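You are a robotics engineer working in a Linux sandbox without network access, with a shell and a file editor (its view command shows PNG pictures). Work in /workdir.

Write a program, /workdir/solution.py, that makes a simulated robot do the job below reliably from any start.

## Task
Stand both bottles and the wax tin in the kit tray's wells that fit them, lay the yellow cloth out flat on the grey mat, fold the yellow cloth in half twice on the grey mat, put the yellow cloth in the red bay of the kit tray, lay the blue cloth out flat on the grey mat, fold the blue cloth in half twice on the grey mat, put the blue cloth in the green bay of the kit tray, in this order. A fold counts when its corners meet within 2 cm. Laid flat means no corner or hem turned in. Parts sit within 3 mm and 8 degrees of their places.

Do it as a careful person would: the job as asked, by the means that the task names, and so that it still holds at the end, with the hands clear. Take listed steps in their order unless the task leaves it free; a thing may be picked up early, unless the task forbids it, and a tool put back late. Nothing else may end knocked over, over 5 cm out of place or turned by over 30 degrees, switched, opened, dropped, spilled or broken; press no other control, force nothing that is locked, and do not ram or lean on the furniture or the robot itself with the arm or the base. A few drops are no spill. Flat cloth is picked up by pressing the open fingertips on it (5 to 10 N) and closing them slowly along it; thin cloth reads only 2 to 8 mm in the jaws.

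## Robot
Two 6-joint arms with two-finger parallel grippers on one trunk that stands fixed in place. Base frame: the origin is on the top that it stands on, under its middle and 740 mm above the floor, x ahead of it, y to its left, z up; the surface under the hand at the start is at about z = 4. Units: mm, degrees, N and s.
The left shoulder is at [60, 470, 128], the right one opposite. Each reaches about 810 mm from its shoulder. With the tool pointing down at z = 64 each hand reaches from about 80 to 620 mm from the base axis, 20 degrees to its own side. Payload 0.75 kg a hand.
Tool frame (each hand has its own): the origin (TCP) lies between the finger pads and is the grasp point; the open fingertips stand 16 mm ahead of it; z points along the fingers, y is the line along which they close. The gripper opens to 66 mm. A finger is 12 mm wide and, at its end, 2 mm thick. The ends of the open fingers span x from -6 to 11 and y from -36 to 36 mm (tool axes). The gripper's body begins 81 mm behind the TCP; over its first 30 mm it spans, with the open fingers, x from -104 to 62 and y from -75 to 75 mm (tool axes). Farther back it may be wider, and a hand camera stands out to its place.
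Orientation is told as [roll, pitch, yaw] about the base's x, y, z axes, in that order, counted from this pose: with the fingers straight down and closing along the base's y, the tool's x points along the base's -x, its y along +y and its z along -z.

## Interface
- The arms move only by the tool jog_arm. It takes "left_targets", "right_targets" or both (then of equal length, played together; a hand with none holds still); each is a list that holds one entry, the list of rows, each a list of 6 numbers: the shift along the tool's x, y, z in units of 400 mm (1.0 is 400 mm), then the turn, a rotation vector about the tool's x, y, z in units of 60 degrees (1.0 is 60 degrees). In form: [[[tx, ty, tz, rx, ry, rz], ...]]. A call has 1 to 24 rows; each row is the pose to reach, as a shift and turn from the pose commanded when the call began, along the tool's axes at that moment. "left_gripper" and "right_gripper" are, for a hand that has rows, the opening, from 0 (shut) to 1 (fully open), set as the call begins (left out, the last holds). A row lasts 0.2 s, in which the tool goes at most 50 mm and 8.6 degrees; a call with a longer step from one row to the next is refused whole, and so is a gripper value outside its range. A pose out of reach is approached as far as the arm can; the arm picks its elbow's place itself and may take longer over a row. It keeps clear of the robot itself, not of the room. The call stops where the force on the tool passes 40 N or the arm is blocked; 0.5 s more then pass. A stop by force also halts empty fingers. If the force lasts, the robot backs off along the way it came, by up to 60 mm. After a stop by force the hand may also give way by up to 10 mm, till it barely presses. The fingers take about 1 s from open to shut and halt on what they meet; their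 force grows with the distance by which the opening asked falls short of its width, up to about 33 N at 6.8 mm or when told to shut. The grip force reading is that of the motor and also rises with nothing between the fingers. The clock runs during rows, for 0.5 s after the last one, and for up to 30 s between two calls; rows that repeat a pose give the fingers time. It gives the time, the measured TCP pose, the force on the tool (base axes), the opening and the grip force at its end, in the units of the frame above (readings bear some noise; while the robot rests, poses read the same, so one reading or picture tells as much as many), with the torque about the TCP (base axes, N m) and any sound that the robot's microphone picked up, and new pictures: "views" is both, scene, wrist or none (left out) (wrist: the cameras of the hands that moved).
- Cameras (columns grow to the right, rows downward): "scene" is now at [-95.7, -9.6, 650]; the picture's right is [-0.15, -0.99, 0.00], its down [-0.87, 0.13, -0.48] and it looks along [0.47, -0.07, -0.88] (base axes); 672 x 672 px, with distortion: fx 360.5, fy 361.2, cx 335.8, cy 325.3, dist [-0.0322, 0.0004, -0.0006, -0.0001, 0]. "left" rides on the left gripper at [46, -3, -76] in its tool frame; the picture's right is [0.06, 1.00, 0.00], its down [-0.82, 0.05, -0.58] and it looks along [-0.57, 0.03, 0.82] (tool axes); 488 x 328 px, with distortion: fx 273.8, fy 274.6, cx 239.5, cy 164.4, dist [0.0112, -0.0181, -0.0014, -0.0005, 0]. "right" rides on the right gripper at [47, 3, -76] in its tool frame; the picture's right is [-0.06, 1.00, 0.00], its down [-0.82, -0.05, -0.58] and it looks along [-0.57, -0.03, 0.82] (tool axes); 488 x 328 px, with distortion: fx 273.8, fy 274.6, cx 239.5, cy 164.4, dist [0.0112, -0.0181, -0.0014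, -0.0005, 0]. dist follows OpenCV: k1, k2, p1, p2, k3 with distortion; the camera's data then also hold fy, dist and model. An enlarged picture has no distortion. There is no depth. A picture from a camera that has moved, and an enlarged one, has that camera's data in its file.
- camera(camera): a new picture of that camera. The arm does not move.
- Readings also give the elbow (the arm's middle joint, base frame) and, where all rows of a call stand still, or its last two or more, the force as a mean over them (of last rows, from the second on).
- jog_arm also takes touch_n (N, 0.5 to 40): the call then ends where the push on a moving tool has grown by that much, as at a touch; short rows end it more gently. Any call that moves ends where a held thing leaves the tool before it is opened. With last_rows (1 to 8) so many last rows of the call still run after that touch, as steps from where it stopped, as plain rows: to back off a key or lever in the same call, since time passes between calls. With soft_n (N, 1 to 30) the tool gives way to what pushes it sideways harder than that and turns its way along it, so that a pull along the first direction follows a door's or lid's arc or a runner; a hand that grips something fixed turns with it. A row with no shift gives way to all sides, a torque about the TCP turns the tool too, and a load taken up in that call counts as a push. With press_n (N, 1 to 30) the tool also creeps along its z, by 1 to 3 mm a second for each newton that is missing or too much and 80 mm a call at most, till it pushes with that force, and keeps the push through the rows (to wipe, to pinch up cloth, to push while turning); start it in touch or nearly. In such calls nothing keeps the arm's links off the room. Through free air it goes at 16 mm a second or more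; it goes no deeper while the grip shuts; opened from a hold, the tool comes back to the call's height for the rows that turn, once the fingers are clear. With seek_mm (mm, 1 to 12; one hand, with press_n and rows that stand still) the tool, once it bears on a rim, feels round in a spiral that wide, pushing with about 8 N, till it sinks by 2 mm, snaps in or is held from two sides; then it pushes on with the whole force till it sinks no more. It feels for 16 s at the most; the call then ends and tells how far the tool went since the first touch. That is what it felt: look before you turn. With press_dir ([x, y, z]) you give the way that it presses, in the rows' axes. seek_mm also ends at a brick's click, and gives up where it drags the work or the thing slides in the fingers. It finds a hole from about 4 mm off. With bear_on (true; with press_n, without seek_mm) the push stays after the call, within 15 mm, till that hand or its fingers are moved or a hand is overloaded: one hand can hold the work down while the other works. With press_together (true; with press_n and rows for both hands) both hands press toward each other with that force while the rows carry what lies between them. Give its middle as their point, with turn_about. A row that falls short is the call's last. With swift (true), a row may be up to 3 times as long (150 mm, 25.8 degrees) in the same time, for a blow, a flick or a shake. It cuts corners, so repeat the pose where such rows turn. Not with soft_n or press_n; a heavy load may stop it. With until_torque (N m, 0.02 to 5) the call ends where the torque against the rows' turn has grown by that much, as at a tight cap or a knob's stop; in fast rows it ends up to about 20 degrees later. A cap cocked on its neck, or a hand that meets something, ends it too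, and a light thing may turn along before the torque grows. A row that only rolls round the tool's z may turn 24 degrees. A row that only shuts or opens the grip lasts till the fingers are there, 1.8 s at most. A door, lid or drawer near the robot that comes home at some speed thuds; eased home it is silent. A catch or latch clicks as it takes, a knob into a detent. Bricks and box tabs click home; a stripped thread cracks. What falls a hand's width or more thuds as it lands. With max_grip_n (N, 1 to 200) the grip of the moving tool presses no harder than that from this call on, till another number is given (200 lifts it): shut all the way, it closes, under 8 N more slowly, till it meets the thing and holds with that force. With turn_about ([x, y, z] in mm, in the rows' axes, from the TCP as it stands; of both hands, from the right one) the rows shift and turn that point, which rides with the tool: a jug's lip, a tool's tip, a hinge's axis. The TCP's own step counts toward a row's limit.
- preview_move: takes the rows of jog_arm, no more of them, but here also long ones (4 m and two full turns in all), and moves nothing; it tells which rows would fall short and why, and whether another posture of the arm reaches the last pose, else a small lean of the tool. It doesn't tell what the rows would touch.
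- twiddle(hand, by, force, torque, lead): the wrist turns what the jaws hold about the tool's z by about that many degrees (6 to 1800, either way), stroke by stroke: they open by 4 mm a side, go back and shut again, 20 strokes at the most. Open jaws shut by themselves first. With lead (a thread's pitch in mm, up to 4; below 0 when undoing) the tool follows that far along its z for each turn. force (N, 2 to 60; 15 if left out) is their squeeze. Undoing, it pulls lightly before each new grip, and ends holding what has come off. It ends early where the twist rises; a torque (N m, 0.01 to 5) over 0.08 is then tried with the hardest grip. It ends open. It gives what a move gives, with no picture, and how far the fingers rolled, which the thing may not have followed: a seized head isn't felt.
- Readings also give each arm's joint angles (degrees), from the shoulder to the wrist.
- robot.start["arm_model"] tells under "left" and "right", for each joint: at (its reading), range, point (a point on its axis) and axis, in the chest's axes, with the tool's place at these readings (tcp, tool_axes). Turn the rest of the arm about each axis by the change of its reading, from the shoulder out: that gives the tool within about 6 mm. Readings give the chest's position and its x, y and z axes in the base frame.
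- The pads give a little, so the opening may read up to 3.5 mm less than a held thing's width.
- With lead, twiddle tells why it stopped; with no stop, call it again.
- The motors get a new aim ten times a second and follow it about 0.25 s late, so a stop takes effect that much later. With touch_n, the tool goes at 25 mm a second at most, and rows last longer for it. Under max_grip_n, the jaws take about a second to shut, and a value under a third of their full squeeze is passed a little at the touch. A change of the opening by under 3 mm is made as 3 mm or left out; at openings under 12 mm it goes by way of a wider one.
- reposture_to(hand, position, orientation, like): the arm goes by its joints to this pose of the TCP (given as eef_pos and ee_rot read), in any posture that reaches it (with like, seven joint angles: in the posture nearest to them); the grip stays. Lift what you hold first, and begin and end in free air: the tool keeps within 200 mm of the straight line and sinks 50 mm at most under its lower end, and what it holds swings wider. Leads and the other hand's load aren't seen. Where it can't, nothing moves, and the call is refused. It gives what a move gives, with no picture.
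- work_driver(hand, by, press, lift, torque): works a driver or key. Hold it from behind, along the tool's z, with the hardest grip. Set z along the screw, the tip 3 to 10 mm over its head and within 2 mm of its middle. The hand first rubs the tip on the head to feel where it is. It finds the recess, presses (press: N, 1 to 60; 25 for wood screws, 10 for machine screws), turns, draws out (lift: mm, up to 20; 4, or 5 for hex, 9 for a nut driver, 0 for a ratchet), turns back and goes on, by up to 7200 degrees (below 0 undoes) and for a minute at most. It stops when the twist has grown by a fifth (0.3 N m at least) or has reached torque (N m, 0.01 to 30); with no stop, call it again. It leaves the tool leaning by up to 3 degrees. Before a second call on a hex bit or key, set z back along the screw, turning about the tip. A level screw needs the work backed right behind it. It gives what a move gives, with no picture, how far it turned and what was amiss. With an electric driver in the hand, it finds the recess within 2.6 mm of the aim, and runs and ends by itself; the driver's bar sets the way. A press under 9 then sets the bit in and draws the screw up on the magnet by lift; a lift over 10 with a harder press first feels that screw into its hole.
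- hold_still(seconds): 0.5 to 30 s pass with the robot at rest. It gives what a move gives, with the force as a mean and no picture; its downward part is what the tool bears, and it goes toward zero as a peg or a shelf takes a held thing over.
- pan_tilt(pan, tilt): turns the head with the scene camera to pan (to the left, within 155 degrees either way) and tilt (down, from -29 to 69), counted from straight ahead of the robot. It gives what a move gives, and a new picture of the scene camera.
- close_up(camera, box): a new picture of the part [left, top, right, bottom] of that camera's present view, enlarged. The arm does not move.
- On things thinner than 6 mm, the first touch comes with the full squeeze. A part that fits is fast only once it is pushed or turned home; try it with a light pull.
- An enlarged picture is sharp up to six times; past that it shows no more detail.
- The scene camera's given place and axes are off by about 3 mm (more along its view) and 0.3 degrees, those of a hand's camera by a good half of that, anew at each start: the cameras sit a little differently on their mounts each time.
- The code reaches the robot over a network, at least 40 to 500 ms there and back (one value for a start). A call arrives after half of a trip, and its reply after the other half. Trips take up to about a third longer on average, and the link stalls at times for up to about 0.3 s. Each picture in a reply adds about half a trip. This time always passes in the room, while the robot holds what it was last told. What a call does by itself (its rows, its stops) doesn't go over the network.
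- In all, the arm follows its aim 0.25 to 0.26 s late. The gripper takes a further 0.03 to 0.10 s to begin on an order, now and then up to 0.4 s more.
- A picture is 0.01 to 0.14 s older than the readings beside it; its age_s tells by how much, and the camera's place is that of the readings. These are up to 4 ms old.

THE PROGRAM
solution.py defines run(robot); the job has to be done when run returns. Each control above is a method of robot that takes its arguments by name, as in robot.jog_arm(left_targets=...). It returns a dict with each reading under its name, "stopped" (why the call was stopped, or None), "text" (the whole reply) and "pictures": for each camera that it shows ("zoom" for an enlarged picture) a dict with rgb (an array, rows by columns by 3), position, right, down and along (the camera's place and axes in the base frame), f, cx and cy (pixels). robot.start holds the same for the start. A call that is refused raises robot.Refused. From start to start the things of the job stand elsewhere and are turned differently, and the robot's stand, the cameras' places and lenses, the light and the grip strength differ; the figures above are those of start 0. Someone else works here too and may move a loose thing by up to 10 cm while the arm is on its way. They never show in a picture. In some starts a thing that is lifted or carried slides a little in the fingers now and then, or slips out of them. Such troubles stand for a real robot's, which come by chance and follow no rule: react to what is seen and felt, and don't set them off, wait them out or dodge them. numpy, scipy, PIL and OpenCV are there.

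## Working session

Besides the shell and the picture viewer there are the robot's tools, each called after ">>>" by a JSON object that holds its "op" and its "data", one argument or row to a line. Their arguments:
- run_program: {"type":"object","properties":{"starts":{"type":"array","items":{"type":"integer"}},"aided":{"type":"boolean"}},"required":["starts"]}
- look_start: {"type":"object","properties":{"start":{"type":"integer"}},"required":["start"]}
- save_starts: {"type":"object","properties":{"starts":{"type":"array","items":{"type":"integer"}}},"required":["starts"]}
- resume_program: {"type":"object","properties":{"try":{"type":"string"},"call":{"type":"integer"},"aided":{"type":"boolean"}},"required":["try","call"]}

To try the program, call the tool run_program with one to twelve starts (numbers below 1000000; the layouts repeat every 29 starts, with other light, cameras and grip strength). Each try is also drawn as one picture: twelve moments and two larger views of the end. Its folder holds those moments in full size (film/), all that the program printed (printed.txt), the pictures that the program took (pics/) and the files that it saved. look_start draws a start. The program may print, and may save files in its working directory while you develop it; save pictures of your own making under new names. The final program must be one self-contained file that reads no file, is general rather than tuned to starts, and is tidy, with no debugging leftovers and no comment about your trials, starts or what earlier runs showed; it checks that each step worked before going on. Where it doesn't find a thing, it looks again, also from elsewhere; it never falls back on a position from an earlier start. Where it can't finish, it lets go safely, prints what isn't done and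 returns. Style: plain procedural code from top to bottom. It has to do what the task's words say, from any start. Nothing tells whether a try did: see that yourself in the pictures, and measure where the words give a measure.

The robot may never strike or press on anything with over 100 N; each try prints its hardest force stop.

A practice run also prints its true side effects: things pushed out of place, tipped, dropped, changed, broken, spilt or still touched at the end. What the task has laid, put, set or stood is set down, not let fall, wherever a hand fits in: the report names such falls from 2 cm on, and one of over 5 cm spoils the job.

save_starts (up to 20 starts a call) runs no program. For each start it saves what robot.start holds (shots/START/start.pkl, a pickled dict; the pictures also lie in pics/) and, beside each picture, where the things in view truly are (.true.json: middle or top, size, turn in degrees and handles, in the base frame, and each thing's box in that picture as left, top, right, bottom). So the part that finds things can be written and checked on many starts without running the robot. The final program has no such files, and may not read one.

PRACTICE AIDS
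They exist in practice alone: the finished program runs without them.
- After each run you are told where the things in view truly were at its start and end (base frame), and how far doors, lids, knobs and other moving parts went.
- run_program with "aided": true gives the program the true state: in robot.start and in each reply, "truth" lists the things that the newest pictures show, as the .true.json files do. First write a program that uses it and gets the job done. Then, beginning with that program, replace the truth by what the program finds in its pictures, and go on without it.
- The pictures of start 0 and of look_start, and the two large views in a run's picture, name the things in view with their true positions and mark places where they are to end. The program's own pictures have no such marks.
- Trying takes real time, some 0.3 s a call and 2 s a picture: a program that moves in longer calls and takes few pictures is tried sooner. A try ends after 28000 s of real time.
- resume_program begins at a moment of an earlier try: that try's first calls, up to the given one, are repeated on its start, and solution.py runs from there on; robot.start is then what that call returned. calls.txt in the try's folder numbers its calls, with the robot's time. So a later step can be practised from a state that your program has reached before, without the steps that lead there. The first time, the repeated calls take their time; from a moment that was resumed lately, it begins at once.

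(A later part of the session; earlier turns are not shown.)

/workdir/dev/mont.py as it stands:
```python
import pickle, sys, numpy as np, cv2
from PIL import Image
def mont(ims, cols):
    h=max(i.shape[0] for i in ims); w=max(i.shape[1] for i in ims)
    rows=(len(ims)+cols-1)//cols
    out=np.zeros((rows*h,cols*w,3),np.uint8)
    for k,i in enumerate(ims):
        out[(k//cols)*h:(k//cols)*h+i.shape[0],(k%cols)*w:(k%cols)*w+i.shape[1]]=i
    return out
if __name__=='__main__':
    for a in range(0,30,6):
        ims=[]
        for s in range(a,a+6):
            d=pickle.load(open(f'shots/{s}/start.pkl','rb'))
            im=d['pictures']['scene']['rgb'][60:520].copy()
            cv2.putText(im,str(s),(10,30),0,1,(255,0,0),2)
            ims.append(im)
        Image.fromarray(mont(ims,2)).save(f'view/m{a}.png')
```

```bash
cd /workdir; tail -40 runs/038_start201/printed.txt; grep -n "def see_stowed" -A75 solution.py; sed -n 1830,1932p solution.py
```

```text
The blue cloth has to be done again: it does not lie neatly in its bay
Stopped: the blue cloth could not be folded and stowed neatly
Not done: folding and stowing the blue cloth
1833:def see_stowed(colour, felt):
1834-    """The open corner of a cloth that lies folded within its bay, and how far apart its layers' corners are."""
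1835-    shape = cloth_on_tray(colour, [felt])
1836-    if not (shape and abs(shape["area"] / CLOTH_SIZE ** 2 - 0.25) < 0.05 and shape["ragged"] < 14
1837-            and np.abs(shape["sides"] - CLOTH_SIZE / 2).max() < 28
1838-            and np.all(np.abs(in_tray(shape["outline"]) - BAYS[felt]) < np.array(BAY_SIZE) / 2 + 12)):
1839-        return None, np.inf
1840-    tip = corner_tips(shape)[0]
1841-    return tip, corner_spread(shape["camera"], colour, tip)
1842-
1843-
1844-def check_corners(apart, least, most, leeway):
1845-    """The layers' corners have to lie close together. But where no hem shows at all, a corner is tucked under."""
1846-    if not least * (2 - leeway) <= apart <= most * leeway:
1847-        raise Setback("its corners do not meet")
1848-
1849-
1850-def fold_twice(colour, flat, leeway):
1851-    """Fold a flat cloth twice. Its corners have to meet, and the upper layers must not overhang and hide the lower ones."""
1852-    fold_flat(flat)
1853-    for again in range(3):
1854-        halved = see_folded(colour, 1, leeway)
1855-        try:
1856-            fold_again(halved, again)
1857-            break
1858-        except Setback:
1859-            let_go()
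1860-    quartered = see_folded(colour, 2, leeway)
1861-    tip = corner_tips(quartered)[2]
1862-    if (halved["corners"][2] - tip["place"]) @ unit(quartered["corners"][3] - tip["place"]) > 7 * leeway ** 2:
1863-        raise Setback("its upper layers overhang")
1864-    smooth_corner(tip, MAT_TOP)
1865-    check_corners(corner_spread(hand_zoom(tip["place"], 135) or quartered["camera"], colour, tip), 7, 22.5, leeway)
1866-
1867-
1868-def put_in_bay(colour, felt, leeway):
1869-    """Stow a folded cloth and smooth it until its corners are seen to meet."""
1870-    for again in range(3):
1871-        quartered = see_folded(colour, 2, leeway)
1872-        locate_tray()
1873-        try:
1874-            stow(quartered, felt, again)
1875-            break
1876-        except Setback:
1877-            let_go()
1878-    tip, apart = see_stowed(colour, felt)
1879-    if not tip:
1880-        raise Setback("it does not lie neatly in its bay")
1881-    for again, (least, most) in enumerate(((10, 36), (0, 26), (0, 22))):
1882-        check_corners(apart, least, most, leeway)
1883-        smooth_corner(tip, TRAY_FLOOR)
1884-        tip, apart = see_stowed(colour, felt)
1885-        if again and apart < 17.5:
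1886-            break
1887-    check_corners(apart, 5, 17.5, leeway)
1888-
1889-
1890-def put_cloth_away(colour, felt, due):
1891-    """Go through the steps for one cloth, from the beginning again if one of them fails. The checks ease as time runs short."""
1892-    doubled = False
1893-    while state["reply"]["time"] < due:
1894-        leeway = np.interp(due - state["reply"]["time"], [350, 650, 1000, 2500], [2, 1.25, 1.05, 1])
1895-        try:
1896-            fold_twice(colour, spread(colour, doubled, due + 200), leeway)
1897-            put_in_bay(colour, felt, leeway)
1898-            return
1899-        except (*MISHAPS, state["robot"].Refused) as trouble:
1900-            print(f"The {colour} cloth has to be done again: {trouble}")
1901-            let_go()
1902-        doubled = True
1903-    raise GiveUp(f"the {colour} cloth could not be folded and stowed neatly")
1904-
1905-
1906-# ---------------------------------------------------------------- the job
1907-
1908-CLOTHS = {"yellow": RED, "blue": GREEN}
    return shape


def see_stowed(colour, felt):
    """The open corner of a cloth that lies folded within its bay, and how far apart its layers' corners are."""
    shape = cloth_on_tray(colour, [felt])
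    if not (shape and abs(shape["area"] / CLOTH_SIZE ** 2 - 0.25) < 0.05 and shape["ragged"] < 14
            and np.abs(shape["sides"] - CLOTH_SIZE / 2).max() < 28
            and np.all(np.abs(in_tray(shape["outline"]) - BAYS[felt]) < np.array(BAY_SIZE) / 2 + 12)):
        return None, np.inf
    tip = corner_tips(shape)[0]
    return tip, corner_spread(shape["camera"], colour, tip)


def check_corners(apart, least, most, leeway):
    """The layers' corners have to lie close together. But where no hem shows at all, a corner is tucked under."""
    if not least * (2 - leeway) <= apart <= most * leeway:
        raise Setback("its corners do not meet")


def fold_twice(colour, flat, leeway):
    """Fold a flat cloth twice. Its corners have to meet, and the upper layers must not overhang and hide the lower ones."""
    fold_flat(flat)
    for again in range(3):
        halved = see_folded(colour, 1, leeway)
        try:
            fold_again(halved, again)
            break
        except Setback:
            let_go()
    quartered = see_folded(colour, 2, leeway)
    tip = corner_tips(quartered)[2]
    if (halved["corners"][2] - tip["place"]) @ unit(quartered["corners"][3] - tip["place"]) > 7 * leeway ** 2:
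        raise Setback("its upper layers overhang")
    smooth_corner(tip, MAT_TOP)
    check_corners(corner_spread(hand_zoom(tip["place"], 135) or quartered["camera"], colour, tip), 7, 22.5, leeway)


def put_in_bay(colour, felt, leeway):
    """Stow a folded cloth and smooth it until its corners are seen to meet."""
    for again in range(3):
        quartered = see_folded(colour, 2, leeway)
        locate_tray()
        try:
            stow(quartered, felt, again)
            break
        except Setback:
            let_go()
    tip, apart = see_stowed(colour, felt)
    if not tip:
        raise Setback("it does not lie neatly in its bay")
    for again, (least, most) in enumerate(((10, 36), (0, 26), (0, 22))):
        check_corners(apart, least, most, leeway)
        smooth_corner(tip, TRAY_FLOOR)
        tip, apart = see_stowed(colour, felt)
        if again and apart < 17.5:
            break
    check_corners(apart, 5, 17.5, leeway)


def put_cloth_away(colour, felt, due):
    """Go through the steps for one cloth, from the beginning again if one of them fails. The checks ease as time runs short."""
    doubled = False
    while state["reply"]["time"] < due:
        leeway = np.interp(due - state["reply"]["time"], [350, 650, 1000, 2500], [2, 1.25, 1.05, 1])
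        try:
            fold_twice(colour, spread(colour, doubled, due + 200), leeway)
            put_in_bay(colour, felt, leeway)
            return
        except (*MISHAPS, state["robot"].Refused) as trouble:
            print(f"The {colour} cloth has to be done again: {trouble}")
            let_go()
        doubled = True
    raise GiveUp(f"the {colour} cloth could not be folded and stowed neatly")


# ---------------------------------------------------------------- the job

CLOTHS = {"yellow": RED, "blue": GREEN}
DUE = {"yellow": 6200, "blue": 9600}  # after so many seconds a cloth is not begun anew


def run(robot):
    wake(robot)
    undone = [f"standing the {name} in its well" for name in ITEMS] + [f"folding and stowing the {colour} cloth" for colour in CLOTHS]
    try:
        park(*HANDS)
        survey()
        for hand in ("right", "left"):
            calibrate_hand(hand)
        left_out = stand_items()
        undone = [f"standing the {name} in its well" for name in left_out] + undone[len(ITEMS):]
        for colour, felt in CLOTHS.items():
            put_cloth_away(colour, felt, DUE[colour])
            undone.remove(f"folding and stowing the {colour} cloth")
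        undone += [f"keeping the {name} in its well" for name, off in off_wells().items() if off > 4 and name not in left_out]
        undone += [f"keeping the {colour} cloth neat in its bay" for colour, felt in CLOTHS.items() if see_stowed(colour, felt)[1] > 24]
    except (GiveUp, *MISHAPS, robot.Refused) as trouble:
        print("Stopped:", trouble)
        let_go()
        park(*HANDS)
    for step in undone:
        print("Not done:", step)
```

```bash
cd /workdir; cat dev/seq.py; ls runs/038_start201; ls runs/038_start201/pics | tail -12; tail -15 runs/038_start201/calls.txt | cut -c1-200
```

```text
import sys,glob,json,re,os; sys.path.insert(0,'/workdir/dev')
from load import *
def cam(f):
    j=json.load(open(f[:-4]+'.json')); c={k:(np.array(v) if isinstance(v,list) else v) for k,v in j.items()}; c['rgb']=cv2.imread(f)[...,::-1].copy(); return c
def zooms(run):
    T={int(l.split()[0]):(float(l.split()[1]),l.split()[3]) for l in open(run+'/calls.txt') if l[0].isdigit()}
    out=[]
    for f in sorted(glob.glob(run+'/pics/*_zoom.png'),key=lambda f:int(os.path.basename(f).split('_')[0])):
        n=int(os.path.basename(f).split('_')[0]); out.append((n,T.get(n,(0,''))[0],f))
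    return out,T
if __name__=='__main__':
    exec(src())
    run='/workdir/runs/037_start'+sys.argv[1]; Z,T=zooms(run); ims=[]
    t0=float(sys.argv[2]) if len(sys.argv)>2 else 0
    for n,t,f in Z:
        if t<t0: continue
        c=cam(f); mid=on_plane(c,np.array([[335.,335.]]),4)[0]
        if mid[1]<-260: continue
        g=grid((130,-290),(610,250),5,2.6)[::-1,::-1]
        ims.append(label(sample(c['rgb'],project(c,g)),'%d %d'%(n,t)))
    print(len(ims)); show(ims[:63],9,'s'+sys.argv[1])
calls.txt
film
film.png
pics
printed.txt
solution.py
494_zoom.json
494_zoom.png
496_scene.json
496_scene.png
497_zoom.json
497_zoom.png
498_zoom.json
498_zoom.png
521_zoom.json
521_zoom.png
522_zoom.json
522_zoom.png
466 862.3 s jog_arm
467 864.1 s jog_arm
468 865.4 s jog_arm
469 866.6 s jog_arm
470 867.9 s jog_arm
471 869.1 s jog_arm
472 870.6 s jog_arm
473 874.6 s jog_arm
474 875.0 s close_up
475 875.6 s close_up
476 877.5 s jog_arm
477 878.6 s jog_arm
478 880.0 s jog_arm
479 881.1 s jog_arm
480 882.6 s jog_arm
```

```bash
cd /workdir; grep -n "def cloth_on_tray" -A22 solution.py; grep -n "def in_tray" -A5 solution.py; grep -n "^BAYS\|^BAY_SIZE\|^CLOTH_SIZE\|^TRAY_FLOOR" solution.py; grep -n "def locate_tray" -A25 solution.py; grep -n "def see_cloth" -A45 solution.py; cat dev/load.py; ls runs/038_start201/pics | sort -n | tail -20; tail -50 runs/038_start201/calls.txt | grep -v jog_arm
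```

```text
1169:def cloth_on_tray(colour, felts):
1170-    """The shape of a cloth that lies in or over these bays; or None."""
1171-    park(*HANDS)
1172-    locate_tray()
1173-    middles = np.array([BAYS[felt] for felt in felts])
1174-    spot = np.r_[placed(middles.mean(0), state["tray"]), state["tray"][2]]
1175-    region = square_of(spot, np.ptp(middles, axis=0) + BAY_SIZE + 50, TRAY_TOP)
1176-    shape = cloth_shape(scene_zoom(region), colour, TRAY_FLOOR + 6, region)
1177-    return squared_up(shape) if shape and shape["area"] > 0.07 * CLOTH_SIZE ** 2 else None
1178-
1179-
1180-def find_cloth(colour):
1181-    """The shape of a cloth wherever it lies. If it is not seen at once, the head looks round."""
1182-    shape = cloth_on_table(colour) or cloth_on_tray(colour, BAYS)
1183-    for head in ((30, 48), (10, 66), (-35, 48)):
1184-        if not shape:
1185-            aim_head(*head)
1186-            shape = cloth_on_table(colour)
1187-            aim_head(*state["head"])
1188-            shape = shape or cloth_on_tray(colour, BAYS)
1189-    if not shape:
1190-        raise GiveUp(f"the {colour} cloth was not found")
1191-    return shape
736:def in_tray(places):
737-    """Places in the tray's own frame."""
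738-    return (np.asarray(places)[..., :2] - state["tray"][:2]) @ turn_z(state["tray"][2])[:2, :2]
739-
740-
741-def off_tray(places):
464:BAY_SIZE = (171.0, 177.0)
465:BAYS = {RED: (-88.5, 33.5), GREEN: (88.5, 33.5)}
999:CLOTH_SIZE = 253.0
599:def locate_tray():
600-    """The tray is loose: see where it lies now."""
601-    guess = state["tray"]
602-    for _ in range(2):
603-        camera = scene_zoom(square_of(guess, TRAY_SIZE, 0))
604-        numbers, agreeing = fit_landmarks(
605-            [(*materials(camera), None)], lambda x: ([camera], landmarks(state["mat"], x)[len(MAT_EDGES):]),
606-            guess, [30, 30, 10], (30, 12, 6, 3))
607-        if agreeing > 90:
608-            state["tray"] = numbers
609-            return
610-        rough = rough_landmarks(scene_picture())
611-        guess = guess if rough is None else rough[1]
612-
613-
614-# ---------------------------------------------------------------- calibration of the hands
615-
616-ERROR_SPREAD = np.r_[1.0, 1.0, 1.5, 4.0, 3.0, 3.0, 7.0, 7.0, 3.0, 0.2, 0.2, 2.0, 2.0, 2.0, 0.2, 0.2, 0.2]
617-
618-
619-def gazing(hand, target, yaw, slant, far, roll=0.0):
620-    """A pose whose camera faces yaw and sees target from far away, slant degrees from straight down."""
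621-    lean = (slant - 35) * toward(yaw) + roll * toward(yaw + 90)
622-    p = pose((0, 0), 0, yaw, lean)
623-    mount = state["mount"][hand]
624-    axes = axes_of(p)
import pickle,glob,os,sys,numpy as np,cv2
np.set_printoptions(linewidth=200,suppress=True,precision=2)
def src(*names):
    return ''.join(open(f).read() for f in sorted(glob.glob('/workdir/src/p*.py')) if not names or os.path.basename(f)[:2] in names)
from mont import mont
def show(ims,cols,name='a',scale=1):
    im=mont(ims,cols)
    if scale!=1: im=cv2.resize(im,None,fx=scale,fy=scale,interpolation=cv2.INTER_AREA)
    cv2.imwrite(f'/workdir/view/{name}.png',im[...,::-1])
def runs(n=None):
    al=sorted(glob.glob('/workdir/runs/*_*')); n=n or al[-1].split('/')[-1].split('_')[0]
    return sorted([r for r in al if r.split('/')[-1].split('_')[0]=='%03d'%int(n)],key=lambda r:int(''.join(c for c in r.split('_')[-1] if c.isdigit()) or 0))
def log(run):
    L=pickle.load(open(run+'/log.pkl','rb'))
    files={c:sorted(glob.glob(f'{run}/pics/*_{c}.png'),key=lambda f:int(os.path.basename(f).split('_')[0])) for c in('scene','left','right','zoom')}
    for d in L:
        for c,p in d['pictures'].items(): p['file']=files[c][p['n']] if p['n']<len(files[c]) else None
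    return L
def pic(d,c=None):
    p=d['pictures'][c] if c else next(iter(d['pictures'].values()))
    return dict(p,rgb=cv2.imread(p['file'])[...,::-1].copy())
def label(im,t):
    im=np.ascontiguousarray(im).copy(); cv2.putText(im,str(t),(4,16),0,0.55,(0,0,0),3); cv2.putText(im,str(t),(4,16),0,0.55,(0,255,0),1); return im
447_scene.json
447_scene.png
448_zoom.json
448_zoom.png
483_scene.json
483_scene.png
484_zoom.json
484_zoom.png
494_zoom.json
494_zoom.png
496_scene.json
496_scene.png
497_zoom.json
497_zoom.png
498_zoom.json
498_zoom.png
521_zoom.json
521_zoom.png
522_zoom.json
522_zoom.png
437 801.5 s camera
438 802.1 s close_up
448 822.0 s close_up
450 827.7 s camera
451 828.3 s close_up
452 828.9 s close_up
474 875.0 s close_up
475 875.6 s close_up
```

View /workdir/runs/038_start201/pics/522_zoom.png

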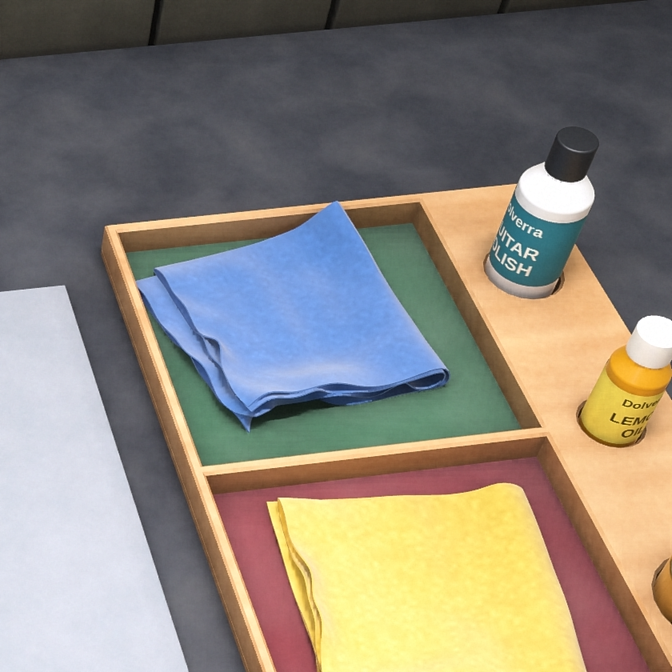

